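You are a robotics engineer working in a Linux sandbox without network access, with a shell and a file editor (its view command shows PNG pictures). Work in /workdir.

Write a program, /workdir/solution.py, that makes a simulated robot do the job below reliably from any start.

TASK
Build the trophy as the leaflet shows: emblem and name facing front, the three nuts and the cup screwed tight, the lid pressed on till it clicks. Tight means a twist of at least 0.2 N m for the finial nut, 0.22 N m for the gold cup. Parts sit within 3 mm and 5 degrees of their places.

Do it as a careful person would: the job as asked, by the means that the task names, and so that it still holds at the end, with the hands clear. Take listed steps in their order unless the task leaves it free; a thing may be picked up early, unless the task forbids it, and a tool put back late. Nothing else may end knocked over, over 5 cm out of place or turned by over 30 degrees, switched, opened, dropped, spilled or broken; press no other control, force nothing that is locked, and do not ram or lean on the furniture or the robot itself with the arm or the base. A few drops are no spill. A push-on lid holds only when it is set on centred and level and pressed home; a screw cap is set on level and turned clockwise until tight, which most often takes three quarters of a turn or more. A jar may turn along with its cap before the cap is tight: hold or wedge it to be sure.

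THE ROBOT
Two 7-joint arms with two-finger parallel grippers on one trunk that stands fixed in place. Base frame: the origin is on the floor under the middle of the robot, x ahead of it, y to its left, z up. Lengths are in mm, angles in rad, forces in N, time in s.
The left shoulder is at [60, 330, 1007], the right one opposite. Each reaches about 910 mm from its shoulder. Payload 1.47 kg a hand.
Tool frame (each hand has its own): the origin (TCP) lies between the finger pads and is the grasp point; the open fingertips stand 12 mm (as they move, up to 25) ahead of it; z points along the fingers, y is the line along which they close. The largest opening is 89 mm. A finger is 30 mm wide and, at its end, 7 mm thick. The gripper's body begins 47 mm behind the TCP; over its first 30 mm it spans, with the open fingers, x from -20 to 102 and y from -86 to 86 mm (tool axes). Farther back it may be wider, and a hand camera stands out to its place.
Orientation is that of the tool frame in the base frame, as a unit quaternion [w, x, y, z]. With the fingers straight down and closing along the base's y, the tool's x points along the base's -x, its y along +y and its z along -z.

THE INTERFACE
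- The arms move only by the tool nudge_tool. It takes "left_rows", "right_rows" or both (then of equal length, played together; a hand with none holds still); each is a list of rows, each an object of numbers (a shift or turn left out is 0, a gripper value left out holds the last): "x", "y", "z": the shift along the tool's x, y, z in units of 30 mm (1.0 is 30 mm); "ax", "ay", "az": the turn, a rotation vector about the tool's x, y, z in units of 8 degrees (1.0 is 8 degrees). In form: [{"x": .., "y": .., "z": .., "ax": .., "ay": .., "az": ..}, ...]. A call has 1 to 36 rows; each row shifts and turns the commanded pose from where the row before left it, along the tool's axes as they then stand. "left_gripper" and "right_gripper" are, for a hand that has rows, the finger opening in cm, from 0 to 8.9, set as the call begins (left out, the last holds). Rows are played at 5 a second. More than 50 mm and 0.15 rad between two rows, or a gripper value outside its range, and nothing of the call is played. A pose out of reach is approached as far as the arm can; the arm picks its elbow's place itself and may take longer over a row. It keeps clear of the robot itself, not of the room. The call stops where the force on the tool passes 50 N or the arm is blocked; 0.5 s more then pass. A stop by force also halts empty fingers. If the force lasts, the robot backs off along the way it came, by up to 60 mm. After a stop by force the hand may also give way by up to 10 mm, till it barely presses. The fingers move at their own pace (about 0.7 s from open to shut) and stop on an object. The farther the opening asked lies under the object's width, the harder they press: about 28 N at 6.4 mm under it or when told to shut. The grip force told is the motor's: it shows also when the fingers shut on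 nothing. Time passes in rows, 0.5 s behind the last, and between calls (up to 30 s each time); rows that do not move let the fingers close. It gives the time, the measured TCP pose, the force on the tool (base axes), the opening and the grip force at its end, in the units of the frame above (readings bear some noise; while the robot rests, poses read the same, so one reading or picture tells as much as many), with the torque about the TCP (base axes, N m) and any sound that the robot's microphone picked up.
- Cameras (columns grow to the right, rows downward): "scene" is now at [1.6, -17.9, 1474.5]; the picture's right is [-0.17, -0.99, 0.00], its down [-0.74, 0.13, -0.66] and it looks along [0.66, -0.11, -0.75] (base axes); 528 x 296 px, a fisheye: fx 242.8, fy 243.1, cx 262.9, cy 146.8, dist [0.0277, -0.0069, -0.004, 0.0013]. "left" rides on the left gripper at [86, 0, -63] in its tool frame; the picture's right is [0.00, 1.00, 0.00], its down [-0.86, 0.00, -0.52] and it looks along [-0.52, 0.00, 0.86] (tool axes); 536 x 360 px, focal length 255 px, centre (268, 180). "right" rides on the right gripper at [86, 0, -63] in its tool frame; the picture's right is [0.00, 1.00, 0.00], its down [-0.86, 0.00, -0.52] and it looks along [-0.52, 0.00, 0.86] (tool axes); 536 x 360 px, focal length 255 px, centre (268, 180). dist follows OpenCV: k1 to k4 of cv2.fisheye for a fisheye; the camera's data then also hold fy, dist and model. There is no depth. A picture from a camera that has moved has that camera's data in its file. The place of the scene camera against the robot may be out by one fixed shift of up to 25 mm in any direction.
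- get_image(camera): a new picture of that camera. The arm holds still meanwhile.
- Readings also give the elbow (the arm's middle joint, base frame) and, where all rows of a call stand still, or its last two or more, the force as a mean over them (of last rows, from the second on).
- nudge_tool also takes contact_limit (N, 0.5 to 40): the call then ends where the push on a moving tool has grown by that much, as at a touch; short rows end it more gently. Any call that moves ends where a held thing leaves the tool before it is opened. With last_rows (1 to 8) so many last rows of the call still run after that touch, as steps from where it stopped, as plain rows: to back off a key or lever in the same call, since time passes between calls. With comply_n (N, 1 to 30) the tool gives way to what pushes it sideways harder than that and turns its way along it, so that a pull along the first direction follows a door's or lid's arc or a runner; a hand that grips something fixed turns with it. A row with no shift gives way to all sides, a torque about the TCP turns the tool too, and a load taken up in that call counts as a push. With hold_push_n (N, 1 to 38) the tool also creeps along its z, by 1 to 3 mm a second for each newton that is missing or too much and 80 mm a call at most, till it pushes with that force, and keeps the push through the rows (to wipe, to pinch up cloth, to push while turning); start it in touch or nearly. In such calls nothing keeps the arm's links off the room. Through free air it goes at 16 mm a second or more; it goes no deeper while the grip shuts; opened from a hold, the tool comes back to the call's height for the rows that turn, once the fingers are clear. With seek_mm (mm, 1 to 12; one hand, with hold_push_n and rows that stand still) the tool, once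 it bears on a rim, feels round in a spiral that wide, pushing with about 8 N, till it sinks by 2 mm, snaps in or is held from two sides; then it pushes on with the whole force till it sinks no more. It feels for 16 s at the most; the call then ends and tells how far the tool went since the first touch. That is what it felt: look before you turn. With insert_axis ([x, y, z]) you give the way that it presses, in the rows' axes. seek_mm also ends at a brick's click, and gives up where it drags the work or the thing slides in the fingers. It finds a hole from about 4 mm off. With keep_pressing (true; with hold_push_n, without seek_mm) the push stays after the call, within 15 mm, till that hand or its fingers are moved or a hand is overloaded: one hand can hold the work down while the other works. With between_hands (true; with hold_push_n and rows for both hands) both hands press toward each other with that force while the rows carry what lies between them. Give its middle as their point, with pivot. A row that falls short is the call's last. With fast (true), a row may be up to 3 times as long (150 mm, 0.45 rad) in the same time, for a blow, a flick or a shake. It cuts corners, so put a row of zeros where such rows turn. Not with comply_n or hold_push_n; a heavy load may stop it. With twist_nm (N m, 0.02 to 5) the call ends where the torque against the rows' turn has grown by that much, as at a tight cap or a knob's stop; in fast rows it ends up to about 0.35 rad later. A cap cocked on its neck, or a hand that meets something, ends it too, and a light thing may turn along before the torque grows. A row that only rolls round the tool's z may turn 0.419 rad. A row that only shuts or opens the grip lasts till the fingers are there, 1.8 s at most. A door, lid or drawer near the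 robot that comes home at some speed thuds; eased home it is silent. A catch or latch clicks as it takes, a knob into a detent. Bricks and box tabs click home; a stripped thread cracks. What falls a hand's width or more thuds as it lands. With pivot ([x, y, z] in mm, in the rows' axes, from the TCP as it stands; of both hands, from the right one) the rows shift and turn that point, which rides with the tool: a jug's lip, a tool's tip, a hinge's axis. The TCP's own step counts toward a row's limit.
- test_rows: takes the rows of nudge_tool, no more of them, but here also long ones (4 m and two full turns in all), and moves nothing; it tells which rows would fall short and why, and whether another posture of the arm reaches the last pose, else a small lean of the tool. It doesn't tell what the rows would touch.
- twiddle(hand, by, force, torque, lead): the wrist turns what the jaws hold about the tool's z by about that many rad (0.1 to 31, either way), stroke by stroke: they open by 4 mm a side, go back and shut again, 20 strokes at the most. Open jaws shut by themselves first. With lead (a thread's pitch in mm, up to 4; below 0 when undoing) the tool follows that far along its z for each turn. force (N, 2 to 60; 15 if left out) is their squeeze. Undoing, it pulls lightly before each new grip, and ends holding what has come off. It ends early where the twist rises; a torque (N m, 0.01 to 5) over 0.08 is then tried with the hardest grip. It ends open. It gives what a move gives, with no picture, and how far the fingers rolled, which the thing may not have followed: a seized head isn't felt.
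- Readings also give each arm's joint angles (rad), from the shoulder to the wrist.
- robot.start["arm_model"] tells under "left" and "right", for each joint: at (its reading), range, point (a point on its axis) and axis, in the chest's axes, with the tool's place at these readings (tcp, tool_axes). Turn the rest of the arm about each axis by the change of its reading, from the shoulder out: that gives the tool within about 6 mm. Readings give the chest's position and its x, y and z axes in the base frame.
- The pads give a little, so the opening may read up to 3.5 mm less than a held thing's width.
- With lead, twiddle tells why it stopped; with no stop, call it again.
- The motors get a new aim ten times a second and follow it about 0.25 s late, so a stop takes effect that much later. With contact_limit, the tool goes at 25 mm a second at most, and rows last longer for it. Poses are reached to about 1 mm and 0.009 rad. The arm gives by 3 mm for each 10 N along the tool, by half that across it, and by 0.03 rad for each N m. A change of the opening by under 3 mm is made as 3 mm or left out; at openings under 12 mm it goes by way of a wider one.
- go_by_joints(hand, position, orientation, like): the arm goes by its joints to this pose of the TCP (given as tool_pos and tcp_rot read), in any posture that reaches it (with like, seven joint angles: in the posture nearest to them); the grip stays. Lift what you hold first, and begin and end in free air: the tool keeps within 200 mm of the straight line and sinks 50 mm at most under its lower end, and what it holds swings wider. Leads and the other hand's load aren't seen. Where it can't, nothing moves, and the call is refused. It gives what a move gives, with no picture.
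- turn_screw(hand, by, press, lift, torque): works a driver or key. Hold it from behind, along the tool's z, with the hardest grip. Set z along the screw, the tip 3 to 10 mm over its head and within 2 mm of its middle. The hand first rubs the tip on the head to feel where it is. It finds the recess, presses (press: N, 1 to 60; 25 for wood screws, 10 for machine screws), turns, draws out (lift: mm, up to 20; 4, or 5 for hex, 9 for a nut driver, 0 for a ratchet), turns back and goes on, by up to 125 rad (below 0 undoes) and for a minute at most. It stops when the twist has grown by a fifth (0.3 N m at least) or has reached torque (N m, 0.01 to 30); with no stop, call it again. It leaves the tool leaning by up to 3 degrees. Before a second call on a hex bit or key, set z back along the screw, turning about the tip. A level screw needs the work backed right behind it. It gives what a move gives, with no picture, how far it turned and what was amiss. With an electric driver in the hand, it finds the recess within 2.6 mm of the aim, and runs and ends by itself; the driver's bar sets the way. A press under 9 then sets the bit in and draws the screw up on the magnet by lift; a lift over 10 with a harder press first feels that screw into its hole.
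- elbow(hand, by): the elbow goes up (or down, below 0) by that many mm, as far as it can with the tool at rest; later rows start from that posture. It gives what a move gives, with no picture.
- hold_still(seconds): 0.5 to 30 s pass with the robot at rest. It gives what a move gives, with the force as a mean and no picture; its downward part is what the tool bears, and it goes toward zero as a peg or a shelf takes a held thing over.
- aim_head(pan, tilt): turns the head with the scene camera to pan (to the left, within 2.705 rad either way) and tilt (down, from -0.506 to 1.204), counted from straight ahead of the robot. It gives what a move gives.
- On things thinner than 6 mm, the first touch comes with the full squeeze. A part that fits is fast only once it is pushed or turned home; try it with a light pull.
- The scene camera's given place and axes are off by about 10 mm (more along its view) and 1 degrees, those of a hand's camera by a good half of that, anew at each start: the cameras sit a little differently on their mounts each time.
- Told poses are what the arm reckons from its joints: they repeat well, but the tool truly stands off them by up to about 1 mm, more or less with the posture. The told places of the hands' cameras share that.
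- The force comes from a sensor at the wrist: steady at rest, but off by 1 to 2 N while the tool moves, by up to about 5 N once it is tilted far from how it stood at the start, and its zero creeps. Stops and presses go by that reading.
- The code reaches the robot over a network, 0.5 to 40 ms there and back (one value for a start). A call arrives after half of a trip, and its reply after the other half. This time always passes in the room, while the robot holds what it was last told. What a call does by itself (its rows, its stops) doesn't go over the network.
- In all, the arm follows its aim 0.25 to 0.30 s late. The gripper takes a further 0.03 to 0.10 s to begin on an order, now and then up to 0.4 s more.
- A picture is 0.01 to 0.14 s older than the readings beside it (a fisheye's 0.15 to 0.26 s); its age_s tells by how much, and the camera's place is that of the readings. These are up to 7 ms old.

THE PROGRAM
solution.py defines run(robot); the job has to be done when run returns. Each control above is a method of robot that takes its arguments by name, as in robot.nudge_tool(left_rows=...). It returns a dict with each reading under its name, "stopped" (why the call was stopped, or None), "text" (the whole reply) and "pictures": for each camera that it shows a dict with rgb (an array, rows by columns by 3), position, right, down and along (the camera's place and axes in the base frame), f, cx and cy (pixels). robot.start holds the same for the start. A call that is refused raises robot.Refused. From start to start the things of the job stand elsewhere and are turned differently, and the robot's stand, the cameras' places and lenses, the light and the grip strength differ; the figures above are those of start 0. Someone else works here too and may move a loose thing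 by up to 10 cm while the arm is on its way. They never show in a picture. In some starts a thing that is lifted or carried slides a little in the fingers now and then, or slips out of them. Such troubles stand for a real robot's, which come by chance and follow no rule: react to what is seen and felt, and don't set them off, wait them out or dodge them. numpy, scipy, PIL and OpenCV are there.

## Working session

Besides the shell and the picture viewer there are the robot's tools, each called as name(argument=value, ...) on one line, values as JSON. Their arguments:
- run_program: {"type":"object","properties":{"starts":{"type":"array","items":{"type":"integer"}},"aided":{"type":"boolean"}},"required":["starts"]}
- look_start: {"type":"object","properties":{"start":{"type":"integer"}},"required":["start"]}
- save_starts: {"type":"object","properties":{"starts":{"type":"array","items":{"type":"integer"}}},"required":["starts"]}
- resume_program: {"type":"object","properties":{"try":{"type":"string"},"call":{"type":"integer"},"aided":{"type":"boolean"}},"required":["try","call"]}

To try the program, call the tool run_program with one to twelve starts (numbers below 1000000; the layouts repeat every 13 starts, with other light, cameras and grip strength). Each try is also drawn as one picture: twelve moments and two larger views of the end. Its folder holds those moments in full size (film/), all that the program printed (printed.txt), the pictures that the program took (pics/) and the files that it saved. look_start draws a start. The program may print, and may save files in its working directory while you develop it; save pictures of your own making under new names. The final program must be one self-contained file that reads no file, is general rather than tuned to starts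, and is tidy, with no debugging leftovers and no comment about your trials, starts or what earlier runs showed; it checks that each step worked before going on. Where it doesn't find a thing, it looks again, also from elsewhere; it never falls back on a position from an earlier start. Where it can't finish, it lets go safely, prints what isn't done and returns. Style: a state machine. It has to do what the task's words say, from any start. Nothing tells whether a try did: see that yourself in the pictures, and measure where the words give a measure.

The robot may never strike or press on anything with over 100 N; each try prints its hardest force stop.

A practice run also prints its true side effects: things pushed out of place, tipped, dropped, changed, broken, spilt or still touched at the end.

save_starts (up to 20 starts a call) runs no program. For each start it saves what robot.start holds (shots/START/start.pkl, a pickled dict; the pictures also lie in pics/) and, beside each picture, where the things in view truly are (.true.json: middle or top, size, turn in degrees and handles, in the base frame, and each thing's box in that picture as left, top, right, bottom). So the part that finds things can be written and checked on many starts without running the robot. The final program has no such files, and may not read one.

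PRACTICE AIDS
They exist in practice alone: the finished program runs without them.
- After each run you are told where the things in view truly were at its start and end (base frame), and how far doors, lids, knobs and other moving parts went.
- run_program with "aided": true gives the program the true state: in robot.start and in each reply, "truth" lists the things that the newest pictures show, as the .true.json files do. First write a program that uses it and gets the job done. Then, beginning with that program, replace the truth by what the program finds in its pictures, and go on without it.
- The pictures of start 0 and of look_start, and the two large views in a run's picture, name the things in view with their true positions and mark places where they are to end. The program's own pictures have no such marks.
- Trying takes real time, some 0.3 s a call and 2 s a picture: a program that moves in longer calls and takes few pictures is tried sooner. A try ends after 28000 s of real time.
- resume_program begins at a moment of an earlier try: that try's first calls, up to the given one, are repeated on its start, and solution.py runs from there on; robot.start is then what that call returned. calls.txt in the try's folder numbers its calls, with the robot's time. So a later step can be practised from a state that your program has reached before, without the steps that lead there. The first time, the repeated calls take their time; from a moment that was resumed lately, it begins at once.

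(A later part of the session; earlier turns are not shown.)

run_program(starts=[14,17,18,20,23,25,28,29,32,34,35,37], aided=true)

```text
start 14: the program ran to its end; ended at 1177 s after 569 calls; force stops 1, the hardest at 62 N; side effects: none; picture: runs/029_start14/film.png
truly, at the start (base frame, mm): gold ring middle [595.0, 76.0, 746.0], turned -82.0 degrees; gold ring middle [696.0, 102.0, 746.0], turned -84.0 degrees; blue column middle [620.0, 10.0, 775.0], turned -75.0 degrees; gold ring middle [589.0, 183.0, 746.0], turned -119.0 degrees; gold ring middle [746.0, 229.0, 746.0], turned -105.0 degrees; blue column middle [754.0, 152.0, 775.0], turned -66.0 degrees; gold ring middle [659.0, 322.0, 746.0], turned -79.0 degrees; gold ring middle [686.0, 212.0, 746.0], turned -99.0 degrees; green column middle [773.0, 288.0, 775.0], turned -99.0 degrees; emblem medallion middle [746.0, 370.0, 768.0], turned -83.0 degrees; name plate middle [631.0, 416.0, 763.0], turned -71.0 degrees; trophy deck middle [743.0, -234.0, 774.0], turned -100.0 degrees; cup stem middle [607.0, -342.0, 753.0], turned -104.0 degrees; green collar middle [587.0, -443.0, 745.0], turned -92.0 degrees; finial nut middle [613.0, -156.0, 753.0], turned -103.0 degrees; finial nut middle [605.0, -222.0, 753.0], turned -85.0 degrees
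truly, at the end (base frame, mm): gold ring middle [693.0, -55.0, 775.0], turned -121.0 degrees; gold ring middle [607.0, -105.0, 775.0], turned -119.0 degrees; blue column middle [606.0, -106.0, 816.0], turned -72.0 degrees; gold ring middle [693.0, -54.0, 857.0], turned -134.0 degrees; gold ring middle [606.0, -6.0, 857.0], turned -119.0 degrees; blue column middle [606.0, -5.0, 816.0], turned -50.0 degrees; gold ring middle [606.0, -106.0, 857.0], turned 105.0 degrees; gold ring middle [606.0, -6.0, 775.0], turned -133.0 degrees; green column middle [693.0, -55.0, 816.0], turned -85.0 degrees; emblem medallion middle [635.0, -55.0, 797.0], turned -88.0 degrees; name plate middle [562.0, -56.0, 786.0], turned -89.0 degrees; trophy deck middle [635.0, -55.0, 897.0], turned -89.0 degrees; cup stem middle [635.0, -55.0, 900.0], turned -75.0 degrees; finial nut middle [606.0, -5.0, 886.0], turned 29.0 degrees; finial nut middle [693.0, -55.0, 886.0], turned 59.0 degrees; finial nut middle [607.0, -106.0, 886.0], turned 91.0 degrees
Fitted: name plate
Fitted: medallion
Fitted: lower rear ring
Fitted: lower right ring
Fitted: lower left ring
Fitted: rear green column
Fitted: right blue column
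Fitted: left blue column
Fitted: upper rear ring
Setback: the ring left the fingers
Fitted: upper right ring
Fitted: upper left ring
Fitted: deck
Fitted: rear nut
Fitted: right nut
Fitted: left nut
Fitted: stem
Fitted: collar
Fitted: cup
Fitted: lid
The trophy is built.

start 17: the program ran to its end; ended at 1071 s after 518 calls; force stops 0; side effects: none; picture: runs/029_start17/film.png
truly, at the start (base frame, mm): gold ring middle [629.0, 107.0, 746.0], turned -119.0 degrees; gold ring middle [686.0, 92.0, 746.0], turned -92.0 degrees; blue column middle [622.0, 36.0, 775.0], turned -80.0 degrees; gold ring middle [588.0, 180.0, 746.0], turned -81.0 degrees; gold ring middle [710.0, 180.0, 746.0], turned -83.0 degrees; blue column middle [742.0, 107.0, 775.0], turned -104.0 degrees; gold ring middle [582.0, 265.0, 746.0], turned -91.0 degrees; gold ring middle [744.0, 294.0, 746.0], turned -121.0 degrees; green column middle [761.0, 201.0, 775.0], turned -77.0 degrees; emblem medallion middle [746.0, 365.0, 768.0], turned -71.0 degrees; name plate middle [652.0, 353.0, 763.0], turned -89.0 degrees; trophy deck middle [741.0, -231.0, 774.0], turned -98.0 degrees; cup stem middle [610.0, -336.0, 753.0], turned -75.0 degrees; green collar middle [630.0, -454.0, 745.0], turned -88.0 degrees; finial nut middle [589.0, -143.0, 753.0], turned -79.0 degrees; finial nut middle [608.0, -204.0, 753.0], turned -107.0 degrees
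truly, at the end (base frame, mm): gold ring middle [691.0, -53.0, 775.0], turned -144.0 degrees; gold ring middle [604.0, -4.0, 775.0], turned 7.0 degrees; blue column middle [604.0, -4.0, 816.0], turned -86.0 degrees; gold ring middle [606.0, -105.0, 775.0], turned -121.0 degrees; gold ring middle [691.0, -54.0, 857.0], turned -101.0 degrees; blue column middle [605.0, -105.0, 816.0], turned -133.0 degrees; gold ring middle [605.0, -105.0, 857.0], turned -135.0 degrees; gold ring middle [604.0, -4.0, 857.0], turned -146.0 degrees; emblem medallion middle [633.0, -54.0, 797.0], turned -89.0 degrees; name plate middle [561.0, -55.0, 786.0], turned -89.0 degrees; trophy deck middle [634.0, -54.0, 897.0], turned -90.0 degrees; cup stem middle [634.0, -54.0, 900.0], turned -43.0 degrees; finial nut middle [604.0, -4.0, 886.0], turned 57.0 degrees; finial nut middle [691.0, -53.0, 886.0], turned 118.0 degrees; finial nut middle [605.0, -105.0, 886.0], turned -15.0 degrees; gold cup middle [634.0, -54.0, 956.0], turned 13.0 degrees
Fitted: name plate
Fitted: medallion
Fitted: lower rear ring
Fitted: lower right ring
Fitted: lower left ring
Fitted: rear green column
Fitted: right blue column
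Fitted: left blue column
Fitted: upper rear ring
Fitted: upper right ring
Fitted: upper left ring
Fitted: deck
Fitted: rear nut
Fitted: right nut
Fitted: left nut
Fitted: stem
Fitted: collar
Fitted: cup
Fitted: lid
The trophy is built.

start 18: the program ran to its end; ended at 2114 s after 1166 calls; force stops 0; side effects: cup base tipped; cup base on the floor; cup foot0 on the floor; cup medal on the floor; cup plate on the floor; cup deck on the floor; picture: runs/029_start18/film.png
truly, at the start (base frame, mm): gold ring middle [603.0, 39.0, 746.0], turned -82.0 degrees; gold ring middle [629.0, 107.0, 746.0], turned -109.0 degrees; blue column middle [734.0, 136.0, 775.0], turned -103.0 degrees; gold ring middle [604.0, 183.0, 746.0], turned -89.0 degrees; gold ring middle [672.0, 173.0, 746.0], turned -83.0 degrees; blue column middle [745.0, 195.0, 775.0], turned -102.0 degrees; gold ring middle [616.0, 294.0, 746.0], turned -82.0 degrees; gold ring middle [614.0, 239.0, 746.0], turned -91.0 degrees; green column middle [739.0, 284.0, 775.0], turned -100.0 degrees; name plate middle [609.0, 385.0, 763.0], turned -110.0 degrees; trophy deck middle [782.0, -225.0, 774.0], turned -83.0 degrees; cup stem middle [628.0, -327.0, 753.0], turned -106.0 degrees; green collar middle [607.0, -445.0, 745.0], turned -96.0 degrees; finial nut middle [598.0, -131.0, 753.0], turned -113.0 degrees; finial nut middle [652.0, -179.0, 753.0], turned -93.0 degrees; finial nut middle [643.0, -271.0, 753.0], turned -64.0 degrees
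truly, at the end (base frame, mm): gold ring middle [249.0, -582.0, 52.0], turned -36.0 degrees; blue column middle [272.0, -548.0, 56.0], turned -35.0 degrees; gold ring middle [287.0, -616.0, 140.0], turned -38.0 degrees; green column middle [310.0, -582.0, 143.0], turned -32.0 degrees; name plate middle [241.0, -744.0, 2.0], turned 105.0 degrees; trophy deck middle [268.0, -646.0, 78.0], turned -35.0 degrees; gold cup middle [235.0, -694.0, 74.0], turned -175.0 degrees; cup lid middle [704.0, -424.0, 758.0], turned -68.0 degrees
Setback: the ring is not where it was
Fitted: name plate
Fitted: medallion
Setback: the ring left the fingers
Fitted: lower rear ring
Fitted: lower right ring
Fitted: lower left ring
Fitted: rear green column
Fitted: right blue column
Fitted: left blue column
Fitted: upper rear ring
Fitted: upper right ring
Fitted: upper left ring
Setback: the deck left the fingers
Fitted: deck
Fitted: rear nut
Fitted: right nut
Fitted: left nut
Fitted: stem
Fitted: collar
Setback: the cup is not screwed down tight
Setback: the deck is not where it was
Setback: the right arm did not get where it was sent: out of reach
Setback: the deck is not where it was
Setback: the deck is not where it was
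Setback: the deck is not where it was
Setback: the deck is not where it was
Setback: the deck is not where it was
CAPPED

start 20: the program ran to its end; ended at 1065 s after 501 calls; force stops 0; side effects: none; picture: runs/029_start20/film.png
truly, at the start (base frame, mm): gold ring middle [616.0, 108.0, 746.0], turned -76.0 degrees; gold ring middle [729.0, 113.0, 746.0], turned -81.0 degrees; blue column middle [781.0, 101.0, 775.0], turned -107.0 degrees; gold ring middle [615.0, 192.0, 746.0], turned -88.0 degrees; gold ring middle [684.0, 172.0, 746.0], turned -100.0 degrees; blue column middle [756.0, 182.0, 775.0], turned -78.0 degrees; gold ring middle [669.0, 325.0, 746.0], turned -91.0 degrees; gold ring middle [589.0, 262.0, 746.0], turned -100.0 degrees; green column middle [750.0, 249.0, 775.0], turned -122.0 degrees; emblem medallion middle [694.0, 384.0, 768.0], turned -72.0 degrees; name plate middle [603.0, 384.0, 763.0], turned -90.0 degrees; trophy deck middle [747.0, -217.0, 774.0], turned -83.0 degrees; cup stem middle [618.0, -358.0, 753.0], turned -65.0 degrees; green collar middle [688.0, -347.0, 745.0], turned -105.0 degrees; finial nut middle [615.0, -74.0, 753.0], turned -100.0 degrees; finial nut middle [591.0, -186.0, 753.0], turned -96.0 degrees
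truly, at the end (base frame, mm): gold ring middle [692.0, -54.0, 775.0], turned -96.0 degrees; gold ring middle [693.0, -54.0, 857.0], turned -97.0 degrees; blue column middle [606.0, -3.0, 816.0], turned -93.0 degrees; gold ring middle [606.0, -3.0, 775.0], turned -100.0 degrees; gold ring middle [605.0, -104.0, 775.0], turned -113.0 degrees; blue column middle [606.0, -103.0, 816.0], turned -92.0 degrees; gold ring middle [606.0, -4.0, 857.0], turned -121.0 degrees; gold ring middle [606.0, -103.0, 857.0], turned -146.0 degrees; green column middle [693.0, -54.0, 816.0], turned -122.0 degrees; emblem medallion middle [634.0, -54.0, 797.0], turned -91.0 degrees; name plate middle [561.0, -53.0, 786.0], turned -90.0 degrees; trophy deck middle [635.0, -53.0, 897.0], turned -90.0 degrees; cup stem middle [635.0, -52.0, 900.0], turned -38.0 degrees; finial nut middle [605.0, -3.0, 886.0], turned -109.0 degrees; finial nut middle [692.0, -53.0, 886.0], turned 42.0 degrees; finial nut middle [605.0, -104.0, 886.0], turned 74.0 degrees
Fitted: name plate
Fitted: medallion
Fitted: lower rear ring
Fitted: lower right ring
Fitted: lower left ring
Fitted: rear green column
Fitted: right blue column
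Fitted: left blue column
Fitted: upper rear ring
Fitted: upper right ring
Fitted: upper left ring
Fitted: deck
Fitted: rear nut
Fitted: right nut
Fitted: left nut
Fitted: stem
Fitted: collar
Fitted: cup
Fitted: lid
The trophy is built.

start 23: the program ran to its end; ended at 1546 s after 811 calls; force stops 0; side effects: none; picture: runs/029_start23/film.png
truly, at the start (base frame, mm): gold ring middle [598.0, 15.0, 746.0], turned -85.0 degrees; gold ring middle [596.0, 84.0, 746.0], turned -112.0 degrees; blue column middle [735.0, 125.0, 775.0], turned -120.0 degrees; gold ring middle [660.0, 117.0, 746.0], turned -106.0 degrees; gold ring middle [612.0, 185.0, 746.0], turned -70.0 degrees; blue column middle [796.0, 161.0, 775.0], turned -78.0 degrees; gold ring middle [586.0, 243.0, 746.0], turned -90.0 degrees; gold ring middle [689.0, 285.0, 746.0], turned -126.0 degrees; green column middle [770.0, 281.0, 775.0], turned -66.0 degrees; emblem medallion middle [778.0, 350.0, 768.0], turned -84.0 degrees; name plate middle [608.0, 392.0, 763.0], turned -72.0 degrees; trophy deck middle [755.0, -236.0, 774.0], turned -91.0 degrees; cup stem middle [583.0, -330.0, 753.0], turned -101.0 degrees; green collar middle [642.0, -292.0, 745.0], turned -99.0 degrees; finial nut middle [585.0, -165.0, 753.0], turned -114.0 degrees; finial nut middle [579.0, -219.0, 753.0], turned -100.0 degrees
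truly, at the end (base frame, mm): blue column middle [605.0, -105.0, 816.0], turned -151.0 degrees; blue column middle [604.0, -4.0, 816.0], turned -63.0 degrees; name plate middle [561.0, -55.0, 786.0], turned -90.0 degrees; trophy deck middle [634.0, -54.0, 897.0], turned -90.0 degrees; cup stem middle [583.0, -330.0, 753.0], turned -101.0 degrees; green collar middle [642.0, -292.0, 745.0], turned -99.0 degrees; finial nut middle [605.0, -105.0, 886.0], turned 179.0 degrees; finial nut middle [644.0, -477.0, 753.0], turned -128.0 degrees; gold cup middle [818.0, -409.0, 773.0], turned -70.0 degrees; cup lid middle [713.0, -376.0, 758.0], turned -73.0 degrees; leaflet middle [985.0, 205.0, 873.0], turned -93.0 degrees; plate holder middle [606.0, 391.0, 747.0], turned -70.0 degrees; trophy base middle [632.0, -54.0, 811.0], turned -90.0 degrees
Setback: the nut left the fingers
Setback: the nut left the fingers
Fitted: name plate
Fitted: medallion
Fitted: lower rear ring
Fitted: lower right ring
Fitted: lower left ring
Fitted: rear green column
Fitted: right blue column
Fitted: left blue column
Fitted: upper rear ring
Fitted: upper right ring
Fitted: upper left ring
Fitted: deck
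Fitted: rear nut
Setback: the right nut is not screwed down tight
Setback: the nut is not where it was
Setback: the nut is not where it was
Setback: the nut is not where it was
Setback: the fingers met something on their way down to the nut
Setback: the nut is not where it was
Setback: the nut is not where it was
Setback: the nut is not where it was
Setback: the nut is not where it was
CAPPED

start 25: the program ran to its end; ended at 2371 s after 1248 calls; force stops 1, the hardest at 55 N; side effects: cup base on the floor; cup foot0 on the floor; cup head0 on the floor; cup foot1 on the floor; cup plate on the floor; picture: runs/029_start25/film.png
truly, at the start (base frame, mm): gold ring middle [627.0, 113.0, 746.0], turned -122.0 degrees; gold ring middle [690.0, 105.0, 746.0], turned -75.0 degrees; blue column middle [757.0, 116.0, 775.0], turned -81.0 degrees; gold ring middle [629.0, 175.0, 746.0], turned -85.0 degrees; gold ring middle [691.0, 191.0, 746.0], turned -91.0 degrees; blue column middle [742.0, 194.0, 775.0], turned -79.0 degrees; gold ring middle [621.0, 281.0, 746.0], turned -90.0 degrees; gold ring middle [688.0, 250.0, 746.0], turned -96.0 degrees; green column middle [759.0, 286.0, 775.0], turned -91.0 degrees; emblem medallion middle [754.0, 369.0, 768.0], turned -79.0 degrees; name plate middle [616.0, 377.0, 763.0], turned -69.0 degrees; trophy deck middle [789.0, -233.0, 774.0], turned -86.0 degrees; cup stem middle [614.0, -360.0, 753.0], turned -87.0 degrees; green collar middle [619.0, -445.0, 745.0], turned -101.0 degrees; finial nut middle [642.0, -158.0, 753.0], turned -88.0 degrees; finial nut middle [639.0, -230.0, 753.0], turned -61.0 degrees
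truly, at the end (base frame, mm): emblem medallion middle [625.0, -344.0, 759.0], turned -73.0 degrees; name plate middle [233.0, -163.0, 2.0], turned -42.0 degrees; trophy deck middle [494.0, -94.0, 157.0], turned 136.0 degrees; gold cup middle [494.0, -94.0, 216.0], turned 61.0 degrees; cup lid middle [689.0, -408.0, 758.0], turned -79.0 degrees
Fitted: name plate
Fitted: medallion
Fitted: lower rear ring
Fitted: lower right ring
Fitted: lower left ring
Fitted: rear green column
Fitted: right blue column
Fitted: left blue column
Fitted: upper rear ring
Fitted: upper right ring
Fitted: upper left ring
Fitted: deck
Fitted: rear nut
Fitted: right nut
Fitted: left nut
Fitted: stem
Fitted: collar
Setback: the cup is not where it was set down
Setback: the right arm did not get where it was sent: out of reach
Setback: the right arm did not get where it was sent: out of reach
Setback: the right arm did not get where it was sent: stopped in row 7 (right hand): the force on the tool passed its limit at 55 N (the readings are from after the stop); the commanded pose is now the measured one
Setback: the deck is not where it was
Setback: the deck is not where it was
Setback: the deck is not where it was
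Setback: the deck is not where it was
Setback: the deck is not where it was
Setback: the deck is not where it was
Setback: the deck is not where it was
CAPPED

start 28: the program ran to its end; ended at 1226 s after 575 calls; force stops 0; side effects: none; picture: runs/029_start28/film.png
truly, at the start (base frame, mm): gold ring middle [607.0, 58.0, 746.0], turned -99.0 degrees; gold ring middle [632.0, 125.0, 746.0], turned -81.0 degrees; blue column middle [750.0, 144.0, 775.0], turned -92.0 degrees; gold ring middle [695.0, 102.0, 746.0], turned -113.0 degrees; gold ring middle [638.0, 198.0, 746.0], turned -92.0 degrees; blue column middle [756.0, 192.0, 775.0], turned -90.0 degrees; gold ring middle [582.0, 211.0, 746.0], turned -93.0 degrees; gold ring middle [617.0, 285.0, 746.0], turned -78.0 degrees; green column middle [758.0, 262.0, 775.0], turned -78.0 degrees; emblem medallion middle [721.0, 357.0, 768.0], turned -88.0 degrees; name plate middle [655.0, 387.0, 763.0], turned -99.0 degrees; trophy deck middle [763.0, -230.0, 774.0], turned -101.0 degrees; cup stem middle [624.0, -361.0, 753.0], turned -79.0 degrees; green collar middle [648.0, -439.0, 745.0], turned -123.0 degrees; finial nut middle [627.0, -166.0, 753.0], turned -117.0 degrees; finial nut middle [592.0, -228.0, 753.0], turned -124.0 degrees
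truly, at the end (base frame, mm): gold ring middle [605.0, -4.0, 857.0], turned -113.0 degrees; gold ring middle [605.0, -104.0, 775.0], turned -116.0 degrees; blue column middle [605.0, -4.0, 816.0], turned -64.0 degrees; gold ring middle [692.0, -53.0, 775.0], turned -131.0 degrees; gold ring middle [692.0, -53.0, 857.0], turned -103.0 degrees; blue column middle [605.0, -104.0, 816.0], turned 165.0 degrees; gold ring middle [604.0, -3.0, 775.0], turned -103.0 degrees; gold ring middle [605.0, -104.0, 857.0], turned -92.0 degrees; green column middle [691.0, -53.0, 816.0], turned -64.0 degrees; emblem medallion middle [634.0, -54.0, 797.0], turned -90.0 degrees; name plate middle [561.0, -54.0, 786.0], turned -90.0 degrees; trophy deck middle [634.0, -53.0, 897.0], turned -90.0 degrees; cup stem middle [635.0, -53.0, 900.0], turned -49.0 degrees; finial nut middle [604.0, -4.0, 886.0], turned 18.0 degrees; finial nut middle [692.0, -53.0, 886.0], turned 90.0 degrees; finial nut middle [605.0, -104.0, 886.0], turned 82.0 degrees
Fitted: name plate
Fitted: medallion
Fitted: lower rear ring
Fitted: lower right ring
Fitted: lower left ring
Fitted: rear green column
Fitted: right blue column
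Fitted: left blue column
Fitted: upper rear ring
Setback: the fingers missed the ring
Fitted: upper right ring
Fitted: upper left ring
Fitted: deck
Fitted: rear nut
Fitted: right nut
Fitted: left nut
Fitted: stem
Fitted: collar
Fitted: cup
Fitted: lid
The trophy is built.

start 29: the program ran to its end; ended at 1206 s after 597 calls; force stops 0; side effects: none; picture: runs/029_start29/film.png
truly, at the start (base frame, mm): gold ring middle [607.0, 40.0, 746.0], turned -103.0 degrees; gold ring middle [659.0, 108.0, 746.0], turned -112.0 degrees; blue column middle [743.0, 123.0, 775.0], turned -110.0 degrees; gold ring middle [599.0, 121.0, 746.0], turned -98.0 degrees; gold ring middle [608.0, 197.0, 746.0], turned -74.0 degrees; blue column middle [805.0, 119.0, 775.0], turned -118.0 degrees; gold ring middle [614.0, 253.0, 746.0], turned -86.0 degrees; gold ring middle [669.0, 307.0, 746.0], turned -92.0 degrees; green column middle [765.0, 215.0, 775.0], turned -56.0 degrees; emblem medallion middle [782.0, 301.0, 768.0], turned -111.0 degrees; name plate middle [631.0, 409.0, 763.0], turned -68.0 degrees; trophy deck middle [746.0, -222.0, 774.0], turned -88.0 degrees; cup stem middle [624.0, -313.0, 753.0], turned -99.0 degrees; green collar middle [743.0, -349.0, 745.0], turned -113.0 degrees; finial nut middle [597.0, -145.0, 753.0], turned -74.0 degrees; finial nut middle [611.0, -251.0, 753.0], turned -123.0 degrees
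truly, at the end (base frame, mm): gold ring middle [691.0, -54.0, 857.0], turned 174.0 degrees; gold ring middle [691.0, -54.0, 775.0], turned -130.0 degrees; blue column middle [604.0, -105.0, 816.0], turned -140.0 degrees; gold ring middle [605.0, -105.0, 775.0], turned -123.0 degrees; gold ring middle [604.0, -4.0, 775.0], turned -35.0 degrees; blue column middle [604.0, -5.0, 816.0], turned -133.0 degrees; gold ring middle [605.0, -105.0, 857.0], turned -116.0 degrees; gold ring middle [604.0, -5.0, 857.0], turned -122.0 degrees; green column middle [691.0, -54.0, 816.0], turned -66.0 degrees; emblem medallion middle [633.0, -55.0, 797.0], turned -89.0 degrees; name plate middle [559.0, -55.0, 786.0], turned -90.0 degrees; trophy deck middle [632.0, -54.0, 897.0], turned -90.0 degrees; cup stem middle [632.0, -53.0, 900.0], turned -69.0 degrees; finial nut middle [603.0, -4.0, 886.0], turned -2.0 degrees; finial nut middle [604.0, -105.0, 886.0], turned 67.0 degrees; finial nut middle [691.0, -54.0, 886.0], turned 14.0 degrees
Fitted: name plate
Fitted: medallion
Fitted: lower rear ring
Fitted: lower right ring
Fitted: lower left ring
Fitted: rear green column
Fitted: right blue column
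Fitted: left blue column
Fitted: upper rear ring
Fitted: upper right ring
Fitted: upper left ring
Fitted: deck
Fitted: rear nut
Fitted: right nut
Fitted: left nut
Fitted: stem
Fitted: collar
Fitted: cup
Fitted: lid
The trophy is built.

start 32: the program ran to its end; ended at 2610 s after 1398 calls; force stops 1, the hardest at 50 N; side effects: cup base tipped; cup base on the floor; cup head0 on the floor; cup column0 on the floor; cup foot2 on the floor; cup nut2 on the floor; picture: runs/029_start32/film.png
truly, at the start (base frame, mm): gold ring middle [603.0, 119.0, 746.0], turned -94.0 degrees; gold ring middle [581.0, 41.0, 746.0], turned -86.0 degrees; blue column middle [752.0, 128.0, 775.0], turned -76.0 degrees; gold ring middle [618.0, 195.0, 746.0], turned -92.0 degrees; gold ring middle [682.0, 200.0, 746.0], turned -111.0 degrees; blue column middle [742.0, 202.0, 775.0], turned -79.0 degrees; gold ring middle [594.0, 271.0, 746.0], turned -87.0 degrees; gold ring middle [725.0, 310.0, 746.0], turned -69.0 degrees; green column middle [753.0, 251.0, 775.0], turned -87.0 degrees; emblem medallion middle [736.0, 372.0, 768.0], turned -99.0 degrees; name plate middle [650.0, 392.0, 763.0], turned -70.0 degrees; trophy deck middle [871.0, -214.0, 774.0], turned -87.0 degrees; cup stem middle [728.0, -258.0, 753.0], turned -85.0 degrees; green collar middle [605.0, -339.0, 745.0], turned -85.0 degrees; finial nut middle [719.0, -174.0, 753.0], turned -55.0 degrees; finial nut middle [588.0, -155.0, 753.0], turned -65.0 degrees
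truly, at the end (base frame, mm): blue column middle [673.0, 344.0, 131.0], turned -178.0 degrees; green column middle [585.0, 343.0, 80.0], turned 0.0 degrees; name plate middle [610.0, -116.0, 2.0], turned -44.0 degrees; trophy deck middle [643.0, 424.0, 79.0], turned -88.0 degrees; gold cup middle [643.0, 483.0, 78.0], turned 180.0 degrees; cup lid middle [701.0, -376.0, 758.0], turned -105.0 degrees
Fitted: name plate
Fitted: medallion
Fitted: lower rear ring
Fitted: lower right ring
Fitted: lower left ring
Fitted: rear green column
Fitted: right blue column
Fitted: left blue column
Fitted: upper rear ring
Fitted: upper right ring
Fitted: upper left ring
Fitted: deck
Fitted: rear nut
Fitted: right nut
Fitted: left nut
Fitted: stem
Fitted: collar
Setback: the cup is not screwed down tight
Setback: the deck is not where it was
Setback: the deck is not where it was
Setback: the deck is not where it was
Setback: the deck is not where it was
Setback: the deck is not where it was
Setback: the deck is not where it was
Setback: the deck is not where it was
Setback: the deck is not where it was
Setback: the deck is not where it was
Setback: the deck is not where it was
CAPPED

start 34: the program ran to its end; ended at 1248 s after 627 calls; force stops 0; side effects: none; picture: runs/029_start34/film.png
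truly, at the start (base frame, mm): gold ring middle [601.0, 46.0, 746.0], turned -122.0 degrees; gold ring middle [634.0, 126.0, 746.0], turned -115.0 degrees; blue column middle [735.0, 102.0, 775.0], turned -57.0 degrees; gold ring middle [606.0, 191.0, 746.0], turned -97.0 degrees; gold ring middle [702.0, 193.0, 746.0], turned -101.0 degrees; blue column middle [751.0, 204.0, 775.0], turned -90.0 degrees; gold ring middle [609.0, 273.0, 746.0], turned -78.0 degrees; gold ring middle [692.0, 254.0, 746.0], turned -61.0 degrees; green column middle [745.0, 269.0, 775.0], turned -96.0 degrees; emblem medallion middle [690.0, 351.0, 768.0], turned -94.0 degrees; name plate middle [631.0, 372.0, 763.0], turned -94.0 degrees; trophy deck middle [754.0, -236.0, 774.0], turned -90.0 degrees; cup stem middle [589.0, -347.0, 753.0], turned -90.0 degrees; green collar middle [661.0, -461.0, 745.0], turned -82.0 degrees; finial nut middle [597.0, -34.0, 753.0], turned -94.0 degrees; finial nut middle [600.0, -203.0, 753.0], turned -75.0 degrees
truly, at the end (base frame, mm): blue column middle [606.0, -103.0, 816.0], turned -57.0 degrees; blue column middle [606.0, -2.0, 816.0], turned -104.0 degrees; name plate middle [562.0, -52.0, 786.0], turned -90.0 degrees; trophy deck middle [635.0, -52.0, 897.0], turned -90.0 degrees; cup stem middle [635.0, -53.0, 900.0], turned -61.0 degrees; finial nut middle [606.0, -103.0, 886.0], turned 152.0 degrees; finial nut middle [606.0, -2.0, 886.0], turned 46.0 degrees; gold cup middle [635.0, -52.0, 956.0], turned -167.0 degrees; cup lid middle [635.0, -52.0, 1001.0], turned -68.0 degrees; plate holder middle [631.0, 372.0, 747.0], turned -94.0 degrees; leaflet middle [928.0, 348.0, 873.0], turned -102.0 degrees
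Fitted: name plate
Fitted: medallion
Fitted: lower rear ring
Setback: the fingers missed the ring
Fitted: lower right ring
Fitted: lower left ring
Fitted: rear green column
Fitted: right blue column
Fitted: left blue column
Fitted: upper rear ring
Fitted: upper right ring
Fitted: upper left ring
Fitted: deck
Fitted: rear nut
Fitted: right nut
Fitted: left nut
Fitted: stem
Fitted: collar
Fitted: cup
Setback: the lid left the fingers
Fitted: lid
The trophy is built.

start 35: the program ran to its end; ended at 1218 s after 590 calls; force stops 0; side effects: none; picture: runs/029_start35/film.png
truly, at the start (base frame, mm): gold ring middle [596.0, 19.0, 746.0], turned -80.0 degrees; gold ring middle [605.0, 101.0, 746.0], turned -59.0 degrees; blue column middle [746.0, 110.0, 775.0], turned -111.0 degrees; gold ring middle [601.0, 164.0, 746.0], turned -108.0 degrees; gold ring middle [703.0, 171.0, 746.0], turned -93.0 degrees; blue column middle [758.0, 174.0, 775.0], turned -113.0 degrees; gold ring middle [606.0, 300.0, 746.0], turned -95.0 degrees; gold ring middle [658.0, 235.0, 746.0], turned -66.0 degrees; green column middle [762.0, 300.0, 775.0], turned -83.0 degrees; emblem medallion middle [678.0, 323.0, 768.0], turned -93.0 degrees; name plate middle [607.0, 396.0, 763.0], turned -104.0 degrees; trophy deck middle [787.0, -233.0, 774.0], turned -99.0 degrees; cup stem middle [579.0, -224.0, 753.0], turned -84.0 degrees; green collar middle [652.0, -276.0, 745.0], turned -99.0 degrees; finial nut middle [609.0, -42.0, 753.0], turned -117.0 degrees; finial nut middle [645.0, -163.0, 753.0], turned -75.0 degrees
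truly, at the end (base frame, mm): blue column middle [607.0, -106.0, 816.0], turned -96.0 degrees; blue column middle [607.0, -4.0, 816.0], turned -100.0 degrees; gold ring middle [607.0, -5.0, 775.0], turned -109.0 degrees; name plate middle [563.0, -54.0, 786.0], turned -90.0 degrees; trophy deck middle [635.0, -56.0, 897.0], turned -90.0 degrees; cup stem middle [635.0, -55.0, 900.0], turned -70.0 degrees; finial nut middle [607.0, -5.0, 886.0], turned 2.0 degrees; finial nut middle [607.0, -105.0, 886.0], turned 16.0 degrees; gold cup middle [635.0, -56.0, 956.0], turned -171.0 degrees; cup lid middle [635.0, -56.0, 1001.0], turned -70.0 degrees; plate holder middle [607.0, 396.0, 747.0], turned -104.0 degrees
Fitted: name plate
Fitted: medallion
Fitted: lower rear ring
Fitted: lower right ring
Fitted: lower left ring
Fitted: rear green column
Fitted: right blue column
Fitted: left blue column
Fitted: upper rear ring
Fitted: upper right ring
Fitted: upper left ring
Setback: the deck is not where it was
Fitted: deck
Fitted: rear nut
Fitted: right nut
Fitted: left nut
Fitted: stem
Fitted: collar
Fitted: cup
Fitted: lid
The trophy is built.

start 37: the program ran to its end; ended at 1125 s after 532 calls; force stops 0; side effects: none; picture: runs/029_start37/film.png
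truly, at the start (base frame, mm): gold ring middle [622.0, 119.0, 746.0], turned -75.0 degrees; gold ring middle [584.0, 13.0, 746.0], turned -80.0 degrees; blue column middle [755.0, 140.0, 775.0], turned -73.0 degrees; gold ring middle [623.0, 184.0, 746.0], turned -99.0 degrees; gold ring middle [699.0, 126.0, 746.0], turned -101.0 degrees; blue column middle [737.0, 204.0, 775.0], turned -103.0 degrees; gold ring middle [592.0, 297.0, 746.0], turned -87.0 degrees; gold ring middle [652.0, 270.0, 746.0], turned -81.0 degrees; green column middle [741.0, 280.0, 775.0], turned -94.0 degrees; emblem medallion middle [750.0, 343.0, 768.0], turned -76.0 degrees; name plate middle [655.0, 363.0, 763.0], turned -99.0 degrees; trophy deck middle [739.0, -240.0, 774.0], turned -88.0 degrees; cup stem middle [582.0, -331.0, 753.0], turned -90.0 degrees; green collar middle [608.0, -414.0, 745.0], turned -74.0 degrees; finial nut middle [607.0, -53.0, 753.0], turned -119.0 degrees; finial nut middle [621.0, -122.0, 753.0], turned -74.0 degrees
truly, at the end (base frame, mm): gold ring middle [694.0, -54.0, 775.0], turned -62.0 degrees; gold ring middle [607.0, -3.0, 857.0], turned -73.0 degrees; blue column middle [607.0, -3.0, 816.0], turned -59.0 degrees; gold ring middle [607.0, -105.0, 775.0], turned -112.0 degrees; gold ring middle [694.0, -55.0, 857.0], turned -116.0 degrees; blue column middle [606.0, -104.0, 816.0], turned -119.0 degrees; gold ring middle [608.0, -4.0, 775.0], turned -117.0 degrees; gold ring middle [606.0, -104.0, 857.0], turned 172.0 degrees; green column middle [695.0, -54.0, 816.0], turned -125.0 degrees; emblem medallion middle [637.0, -54.0, 797.0], turned -91.0 degrees; name plate middle [563.0, -53.0, 786.0], turned -90.0 degrees; trophy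 deck middle [636.0, -54.0, 897.0], turned -91.0 degrees; cup stem middle [636.0, -54.0, 900.0], turned -60.0 degrees; finial nut middle [607.0, -4.0, 886.0], turned 3.0 degrees; finial nut middle [607.0, -104.0, 886.0], turned 75.0 degrees; finial nut middle [694.0, -55.0, 886.0], turned 81.0 degrees
Fitted: name plate
Fitted: medallion
Fitted: lower rear ring
Fitted: lower right ring
Fitted: lower left ring
Fitted: rear green column
Fitted: right blue column
Fitted: left blue column
Fitted: upper rear ring
Fitted: upper right ring
Fitted: upper left ring
Fitted: deck
Fitted: rear nut
Fitted: right nut
Fitted: left nut
Fitted: stem
Fitted: collar
Fitted: cup
Fitted: lid
The trophy is built.
```

```bash
cd /workdir; grep -h END runs/029_*/log.txt | tr '\n' ';'; echo; c() { sed -E 's/ +/ /g; s/\.0([],\) ]|$)/\1/g; s/gripp/g/; s/ nu r / /; s/ nu l / L /' | cut -c1-${1:-190}; }; n=$(grep -n -m1 '== fetch \[17\].*-> cup' runs/029_start18/log.txt | cut -d: -f1); sed -n "$n,+92p" runs/029_start18/log.txt | c
```

```text
END real 3295 cpu 69;END real 2931 cpu 67;END real 4310 cpu 152;END real 2991 cpu 62;END real 3403 cpu 97;END real 4617 cpu 179;END real 3490 cpu 69;END real 3247 cpu 71;END real 5162 cpu 164;END real 3568 cpu 75;END real 3345 cpu 72;END real 3163 cpu 72;
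== fetch [17] right cup [ 741. -299.6 773. ] lean 0 top>0 yaw 80 | w 60.8 az 140 tilt 0 -> cup 
584 rows=4 g=7.88 > [741.3, -299, 860.2] F [-0.7, 0.4, 0.1] Mz -0.01 w 78.3 t 1136.3 
585 picture right
 shows cup 0.89/201 at [ 740.3 -299.5 773. ] yaw 80 lean 0 moved [-0.8 0.1 0. ] [([741, -299, 773], 170, 0)]
586 rows=1 > [740.2, -299.1, 845.9] F [-0.3, 0.2, 0.1] Mz -0.01 w 78.3 t 1137.3 
587 rows=9 conta=5 > [740.3, -299, 804.6] F [-0.4, 0.2, -0.1] Mz 0 w 78.3 t 1139.7 
588 rows=1 g=5.28 > [740.3, -298.9, 804.8] F [-0.4, 0.2, 0] Mz -0.01 w 60.8 t 1141.3 
589 rows=3 > [740.3, -299.6, 844.3] F [-0.4, 0.1, -1.4] Mz 0 w 60.8 t 1142.5 
== offer [17] 
590 rows=16 > [636.5, -53.3, 1009.2] F [-0.3, -0.1, -0.9] Mz -0.01 w 60.8 t 1146.7 
591 picture right
 check_hold cup 0.67/177 at [636.6 -54.7 976.5] yaw 33.8 lean 0.6 moved [ 0.1 -1.2 -0.9] [([637, -54, 977], 124, 0)]
592 rows=1 > [635.9, -52.8, 1003.1] F [-0.4, 0.1, -1] Mz 0 w 60.8 t 1147.7 
== start_thread [17] 
593 rows=17 conta=4 > [635.9, -52.1, 993.2] F [-0.1, 0.3, -0.2] Mz 0 w 60.8 t 1150.5 TOUCH12
594 rows=1 > [635.9, -52.1, 993.2] F [-0.3, 0.1, 1.7] Mz 0 w 60.8 t 1151.3 
595 rows=10 > [635.2, -53.8, 992.4] F [-3.7, -2.3, 3.1] Mz 0.02 w 60.8 t 1153.8 
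596 rows=1 > [635.2, -53.8, 992.5] F [-2.5, -1.7, -4.3] Mz -0.01 w 60.8 t 1154.6 
597 rows=1 > [635.2, -53.8, 992.5] F [-3.1, -2, 0.8] Mz -0.01 w 60.8 t 1155.3 
== wind [17] 
598 rows=13 g=7.78 > [635.9, -52.2, 993.5] F [-0.3, 0.3, 0.6] Mz -0.01 w 78 t 1159.1 
599 rows=11 twist=0.13 g=4.08 > [635.6, -53.4, 991.7] F [-4.1, -3.2, 0.4] Mz 0.04 w 60.8 t 1162 
600 rows=13 g=7.78 > [635.7, -51.9, 991.3] F [-0.3, 0.2, -0.3] Mz 0 w 78 t 1165.9 
601 rows=11 twist=0.13 g=4.08 > [635.6, -53.2, 991] F [-1.2, -2.3, 0.1] Mz 0.04 w 60.8 t 1169.2 
602 rows=13 g=7.78 > [635.6, -52.3, 990.2] F [-0.6, 0.4, -0.1] Mz -0.01 w 78 t 1172.7 
603 rows=11 twist=0.13 g=4.08 > [635.6, -53.3, 990] F [-0.9, -2.4, 0.1] Mz 0.04 w 60.8 t 1176 
604 rows=13 g=7.78 > [635.4, -52.1, 990.1] F [-0.6, 0.4, -0.4] Mz -0.01 w 78 t 1179.5 
605 rows=11 twist=0.13 g=4.08 > [635.6, -53.3, 989.8] F [-4.7, -3.6, 3.2] Mz 0.04 w 60.8 t 1182.7 
606 rows=13 g=7.78 > [635.7, -51.8, 989.2] F [-0.3, 0.3, -0.3] Mz -0.01 w 78 t 1186.6 
607 rows=11 twist=0.13 g=4.08 > [635.5, -53.4, 988.8] F [-3.5, -3.2, 3.1] Mz 0.05 w 60.8 t 1189.6 
608 rows=13 g=7.78 > [635.7, -51.6, 988.5] F [-0.4, 0.3, -0.2] Mz 0 w 78 t 1194 
609 rows=11 twist=0.13 g=4.08 > [635.5, -53.1, 987.8] F [0, -2.6, 0.1] Mz 0.04 w 60.8 t 1197.1 
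610 rows=13 g=7.78 > [636, -51.8, 987.5] F [-0.5, 0.3, -0.1] Mz -0.01 w 78 t 1200.6 
611 rows=11 twist=0.13 g=4.08 > [635.8, -51.8, 987.3] F [0.5, 2.4, 0.1] Mz -0.05 w 59.9 t 1203.7 stopped in row 11 (right hand): the torque grew by the amount asked
== tighten [17] 
612 rows=1 g=6.88 > [636, -53.9, 987.3] F [-0.3, 0.2, 0.2] Mz -0.01 w 69.1 t 1204.6 
613 rows=1 g=4.08 > [635.8, -53.9, 987.4] F [-0.1, 0.9, 0.2] Mz -0.04 w 59.9 t 1205.6 
614 rows=23 twist=0.1 > [635.8, -53.9, 987.4] F [0.7, 0.9, 0.2] Mz -0.04 w 59.9 t 1206.4 stopped in row 2 (right hand): the torque grew by the amount asked
615 rows=1 > [635.8, -53.9, 987.4] F [0.2, 0.6, 0.1] Mz 0.02 w 59.9 t 1207.2 
616 rows=1 > [635.8, -53.9, 987.3] F [-2.2, -0.2, 1.6] Mz 0.02 w 59.9 t 1207.9 
617 rows=1 > [635.8, -53.9, 987.3] F [-2.1, 0, 0.7] Mz 0 w 59.9 t 1208.7 
618 rows=1 > [635.7, -53.9, 987.3] F [-1, 0, 0] Mz -0.03 w 59.9 t 1209.4 
619 rows=1 > [635.7, -53.9, 987.3] F [1.2, 0.9, 0.1] Mz 0.02 w 59.9 t 1210.2 
620 rows=1 > [635.7, -53.9, 987.3] F [-1.4, -0.2, 2.2] Mz 0.01 w 59.9 t 1210.9 
621 rows=1 > [635.7, -53.9, 987.3] F [-2.1, -0.6, 1.3] Mz 0.01 w 59.9 t 1211.7 
622 rows=1 > [635.6, -53.9, 987.2] F [1.3, 0.5, 0] Mz 0.04 w 59.9 t 1212.4 
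623 rows=1 > [635.6, -53.9, 987.2] F [-2, -0.2, 1.2] Mz 0.03 w 59.9 t 1213.2 
624 rows=1 > [635.6, -53.9, 987.2] F [1.1, 0.5, -0.1] Mz 0.03 w 59.9 t 1213.9 
625 rows=1 > [635.6, -53.9, 987.2] F [-2.5, 0, 0.9] Mz 0.04 w 59.9 t 1214.7 
626 rows=1 > [635.5, -53.9, 987.2] F [-1.1, 0.3, 1.2] Mz 0.03 w 59.9 t 1215.4 
627 rows=1 > [635.5, -53.9, 987.1] F [0.2, 0.5, 0.5] Mz 0.04 w 59.9 t 1216.1 
628 rows=1 > [635.5, -53.9, 987.1] F [0.6, 0.8, -0.2] Mz 0 w 59.9 t 1216.9 
629 rows=1 > [635.5, -53.9, 987.1] F [0.3, 0.4, 0.8] Mz 0.05 w 59.9 t 1217.6 
630 rows=1 > [635.4, -54, 987.2] F [0.8, 0.7, 0.1] Mz 0.03 w 59.9 t 1218.4 
631 rows=1 > [635.4, -54, 987.2] F [-1.3, -0.1, 1.5] Mz 0.04 w 59.9 t 1219.1 
632 rows=1 > [635.4, -53.9, 987.2] F [-2.3, 0, 1.4] Mz 0.01 w 59.9 t 1219.9 
633 rows=1 > [635.3, -53.9, 987.2] F [0.5, 0.7, 0.2] Mz -0.03 w 59.9 t 1220.6 
634 rows=1 > [635.3, -53.9, 987.2] F [1.3, 0.6, 0] Mz 0.04 w 59.9 t 1221.4 
635 rows=1 > [635.3, -53.9, 987.2] F [-2.1, 0, 0.6] Mz -0.01 w 59.7 t 1222.1 
636 rows=1 > [635.3, -53.9, 987.2] F [-4.2, -1.4, 1.1] Mz 0.05 w 59.7 t 1222.9 
637 rows=1 > [635.3, -53.9, 987.2] F [-6.1, -1.5, 1.3] Mz 0.05 w 59.7 t 1223.6 
638 rows=1 > [635.3, -53.8, 987.2] F [-4.7, -1.4, -0.1] Mz 0.01 w 59.7 t 1224.4 
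639 rows=1 > [635.3, -53.8, 987.1] F [-5.3, -1.7, 1.5] Mz 0.04 w 59.7 t 1225.1 
640 rows=1 > [635.3, -53.8, 987.1] F [-4.1, -1.2, -0.1] Mz -0.03 w 59.7 t 1225.8 
641 rows=1 > [635.2, -53.8, 987.1] F [-3.5, -0.8, 0] Mz -0.04 w 59.7 t 1226.7 
642 rows=1 > [635.2, -53.8, 987.1] F [-5.3, -1.2, 1.2] Mz 0.04 w 59.7 t 1227.4 
643 rows=1 > [635.2, -53.7, 987.1] F [-4.5, -0.8, 0.1] Mz 0 w 59.7 t 1228.2 
644 rows=1 > [635.2, -53.7, 987.1] F [-5, -1.3, 1.1] Mz 0.04 w 59.7 t 1228.9 
645 rows=1 g=7.78 > [635.3, -53.7, 987.1] F [-0.3, 0, 0.2] Mz -0.01 w 78 t 1230.3 
646 rows=2 > [635.4, -54.3, 1008.9] F [-0.3, 0.1, -0.2] Mz -0.01 w 78 t 1231.3 
!! TROUBLE the cup is not screwed down tight
== recover [17] 
647 rows=1 g=8.8 > [635.4, -54.3, 1008.9] F [-0.2, 0.1, -0.3] Mz -0.01 w 88 t 1232.2 
== take_stock [17] 
648 rows=18 g=8.9 > [719.4, -400.1, 1009.8] F [-0.5, -0.2, 0.1] Mz 0.02 w 88 t 1236.5 
649 picture right
650 rows=9 g=8.9 > [719.4, -139.9, 1010.7] F [-0.3, 0.1, -0.1] Mz -0.02 w 88 t 1239 
651 picture right
652 rows=10 g=8.9 > [639.8, -230, 930] F [-0.3, 0.3, -0.2] Mz -0.01 w 88 t 1241.6 
653 picture right
654 rows=21 g=8.9 > [640.1, -260.2, 929.6] F [-0.4, 0.1, 0] Mz 0.01 w 88 t 1246.5 
655 picture right
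656 rows=10 g=8.9 > [780.3, -280.1, 929.2] F [-0.5, 0.2, 0.2] Mz -0.03 w 88 t 1249.3 
657 picture right
658 rows=5 g=8.9 > [689.7, -299.3, 930.2] F [-0.4, 0.2, -0.1] Mz -0.01 w 88 t 1251.2 
659 picture right
660 rows=9 > [590.2, -520, 1020.7] F [-0.4, 0.3, 0.1] Mz -0.01 w 88 t 1253.6 
661 L rows=6 g=8.9 > [719.6, 401.2, 1010.3] F [-0.2, 1.1, -0.6] Mz -0.07 w 88.3 t 1255.4 
662 picture left
663 L rows=9 g=8.9 > [720.7, 140.3, 1010.6] F [-0.3, 0.2, -0.7] Mz 0 w 88.3 t 1257.8 
664 picture left
665 L rows=10 g=8.9 > [640.2, 229.3, 929.5] F [-0.4, -0.8, -0.1] Mz 0.02 w 88.3 t 1260.5 
666 picture left
```

```bash
cd /workdir && cat > my/c.sh <<'E'
#!/bin/sh
sed -E 's/ +/ /g; s/\.0([],\) ]|$)/\1/g; s/gripp/g/; s/ nu r / /; s/ nu l / L /; s/ t [0-9.]+//; s/stopped in row ([0-9]+) \([a-z]+ hand\):/STOP\1/; s/the torque grew by the amount asked/twist/' | cut -c1-${1:-170}
E
chmod +x my/c.sh; sed -n '/^== take_stock \[17\]/,$p' runs/029_start18/log.txt | grep -v -E 'picture|gripp=8.9' | sed -n '4,62p' | my/c.sh
```

```text
 examine [831. 190. 761.] ['cup'] -> None 
697 L rows=17 > [590.4, 519.4, 1021.3] F [-0.6, 0.2, 0] Mz 0 w 88.3 
 examine [570. -86. 889.] ['cup'] -> None [('trophy deck', [572, -79, 897], -129, 0)]
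716 rows=15 > [590.6, -520.4, 1020.5] F [-0.1, 0.1, 0.5] Mz 0 w 88.8 
 examine [847. 396. 756.] ['cup'] -> None 
 stock 740 2 fallen [] missing ['cup']
== inspect [17] 
 locate deck 0.10/123 at [631.2 -52.4 897. ] yaw -0.3 lean 0 moved [-4.9 0.8 0. ] 
!! TROUBLE the deck is not where it was
== recover [17] 
== take_stock [17] 
738 L rows=9 > [589.9, 518.8, 1020.4] F [-0.7, 0, -0.2] Mz -0.01 w 88.3 
753 rows=2 > [623.7, -135.6, 940] F [-0.4, -0.1, -0.1] Mz 0 w 88.8 
 examine [ 625. -123. 771.] ['cup'] -> None [('gold ring', [617, -116, 775], -171, 0)]
!! TROUBLE the right arm did not get where it was sent: out of reach
== recover [17] 
== take_stock [17] 
760 rows=1 > [594.9, -47.1, 956.4] F [-5.6, -7.8, 4.1] Mz -0.02 w 89.6 
773 rows=9 > [589.5, -519.8, 1020.7] F [-0.1, 0.3, 0] Mz 0 w 88.8 
780 L rows=8 > [640.2, 229.1, 1119.3] F [-0.7, -0.3, 0.1] Mz 0.02 w 88.3 
781 go l posit=[590, 520, 1120] > [590, 519.9, 1120] F [-0.5, 0.3, -0.2] Mz -0.01 w 88.3 
 examine [607. -56. 798.] ['cup'] -> None 
794 L rows=22 > [587.8, 519.4, 1018.9] F [-0.5, 0.2, -0.4] Mz -0.01 w 88.3 
797 rows=1 > [632.8, -127.6, 938.2] F [-0.1, 0.2, 0.1] Mz 0 w 88.8 
 examine [ 633. -114. 772.] ['cup'] -> None [('gold ring', [624, -111, 775], -167, 0)]
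 examine [566. -83. 874.] ['cup'] -> None 
808 rows=15 > [589.1, -520, 1018.4] F [-0.1, 0.3, 0] Mz 0.01 w 88.8 heard: thud, thud, thud
 examine [847. 396. 754.] ['cup'] -> None 
827 L rows=17 > [591.7, 518.7, 1019.9] F [-0.8, 0.1, -0.2] Mz -0.01 w 88.3 
 examine [607. -56. 798.] ['cup'] -> None 
848 rows=1 > [631.7, -127.3, 939.9] F [0.3, 0.2, -0.1] Mz 0.01 w 88.8 
 examine [ 633. -114. 772.] ['cup'] -> None 
 examine [569. -83. 873.] ['cup'] -> None 
859 rows=15 > [590.4, -519.9, 1019.3] F [-0.2, 0.5, -0.2] Mz 0 w 88.8 
 examine [847. 394. 757.] ['cup'] -> None 
 stock 740 2 fallen [] missing ['cup']
== inspect [17] 
 locate deck 0.01/137 at [645.5 -49.1 897. ] yaw -0.3 lean 0 moved [9.4 4.1 0. ] 
!! TROUBLE the deck is not where it was
== recover [17] 
== take_stock [17] 
881 L rows=9 > [589.8, 520, 1021.3] F [-0.5, 0.1, -1.1] Mz 0 w 88.3 
894 rows=9 > [589.9, -520.6, 1020.4] F [0.2, 0.5, 0.2] Mz 0.01 w 88.8 
 examine [831. 190. 761.] ['cup'] -> None 
 examine [847. 395. 756.] ['cup'] -> None 
919 L rows=8 > [579.6, 40.2, 1120.1] F [-0.5, -0.1, -0.1] Mz 0.01 w 88.3 
920 go l posit=[590, 520, 1120] > [591, 519.1, 1120] F [-0.3, 0.3, -0.8] Mz 0 w 88.3 
921 L rows=4 > [588.5, 521.5, 1019.8] F [-0.5, -0.1, -0.3] Mz -0.01 w 88.3 
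934 rows=17 > [589.9, -519.8, 1020.2] F [0.7, 1.1, 0.6] Mz 0 w 88.8 
 examine [847. 395. 756.] ['cup'] -> None 
 stock 740 2 fallen [] missing ['cup']
== inspect [17] 
 locate deck 0.01/136 at [645.8 -49.9 897. ] yaw -0.3 lean 0 moved [9.8 3.3 0. ] 
!! TROUBLE the deck is not where it was
== recover [17] 
== take_stock [17] 
956 L rows=9 > [590, 518.9, 1019.5] F [-0.6, -0.2, -0.5] Mz -0.01 w 88.3 
969 rows=9 > [589.6, -519.9, 1020.2] F [0.3, 0.4, 0.2] Mz 0 w 88.8 
 examine [831. 190. 761.] ['cup'] -> None 
```

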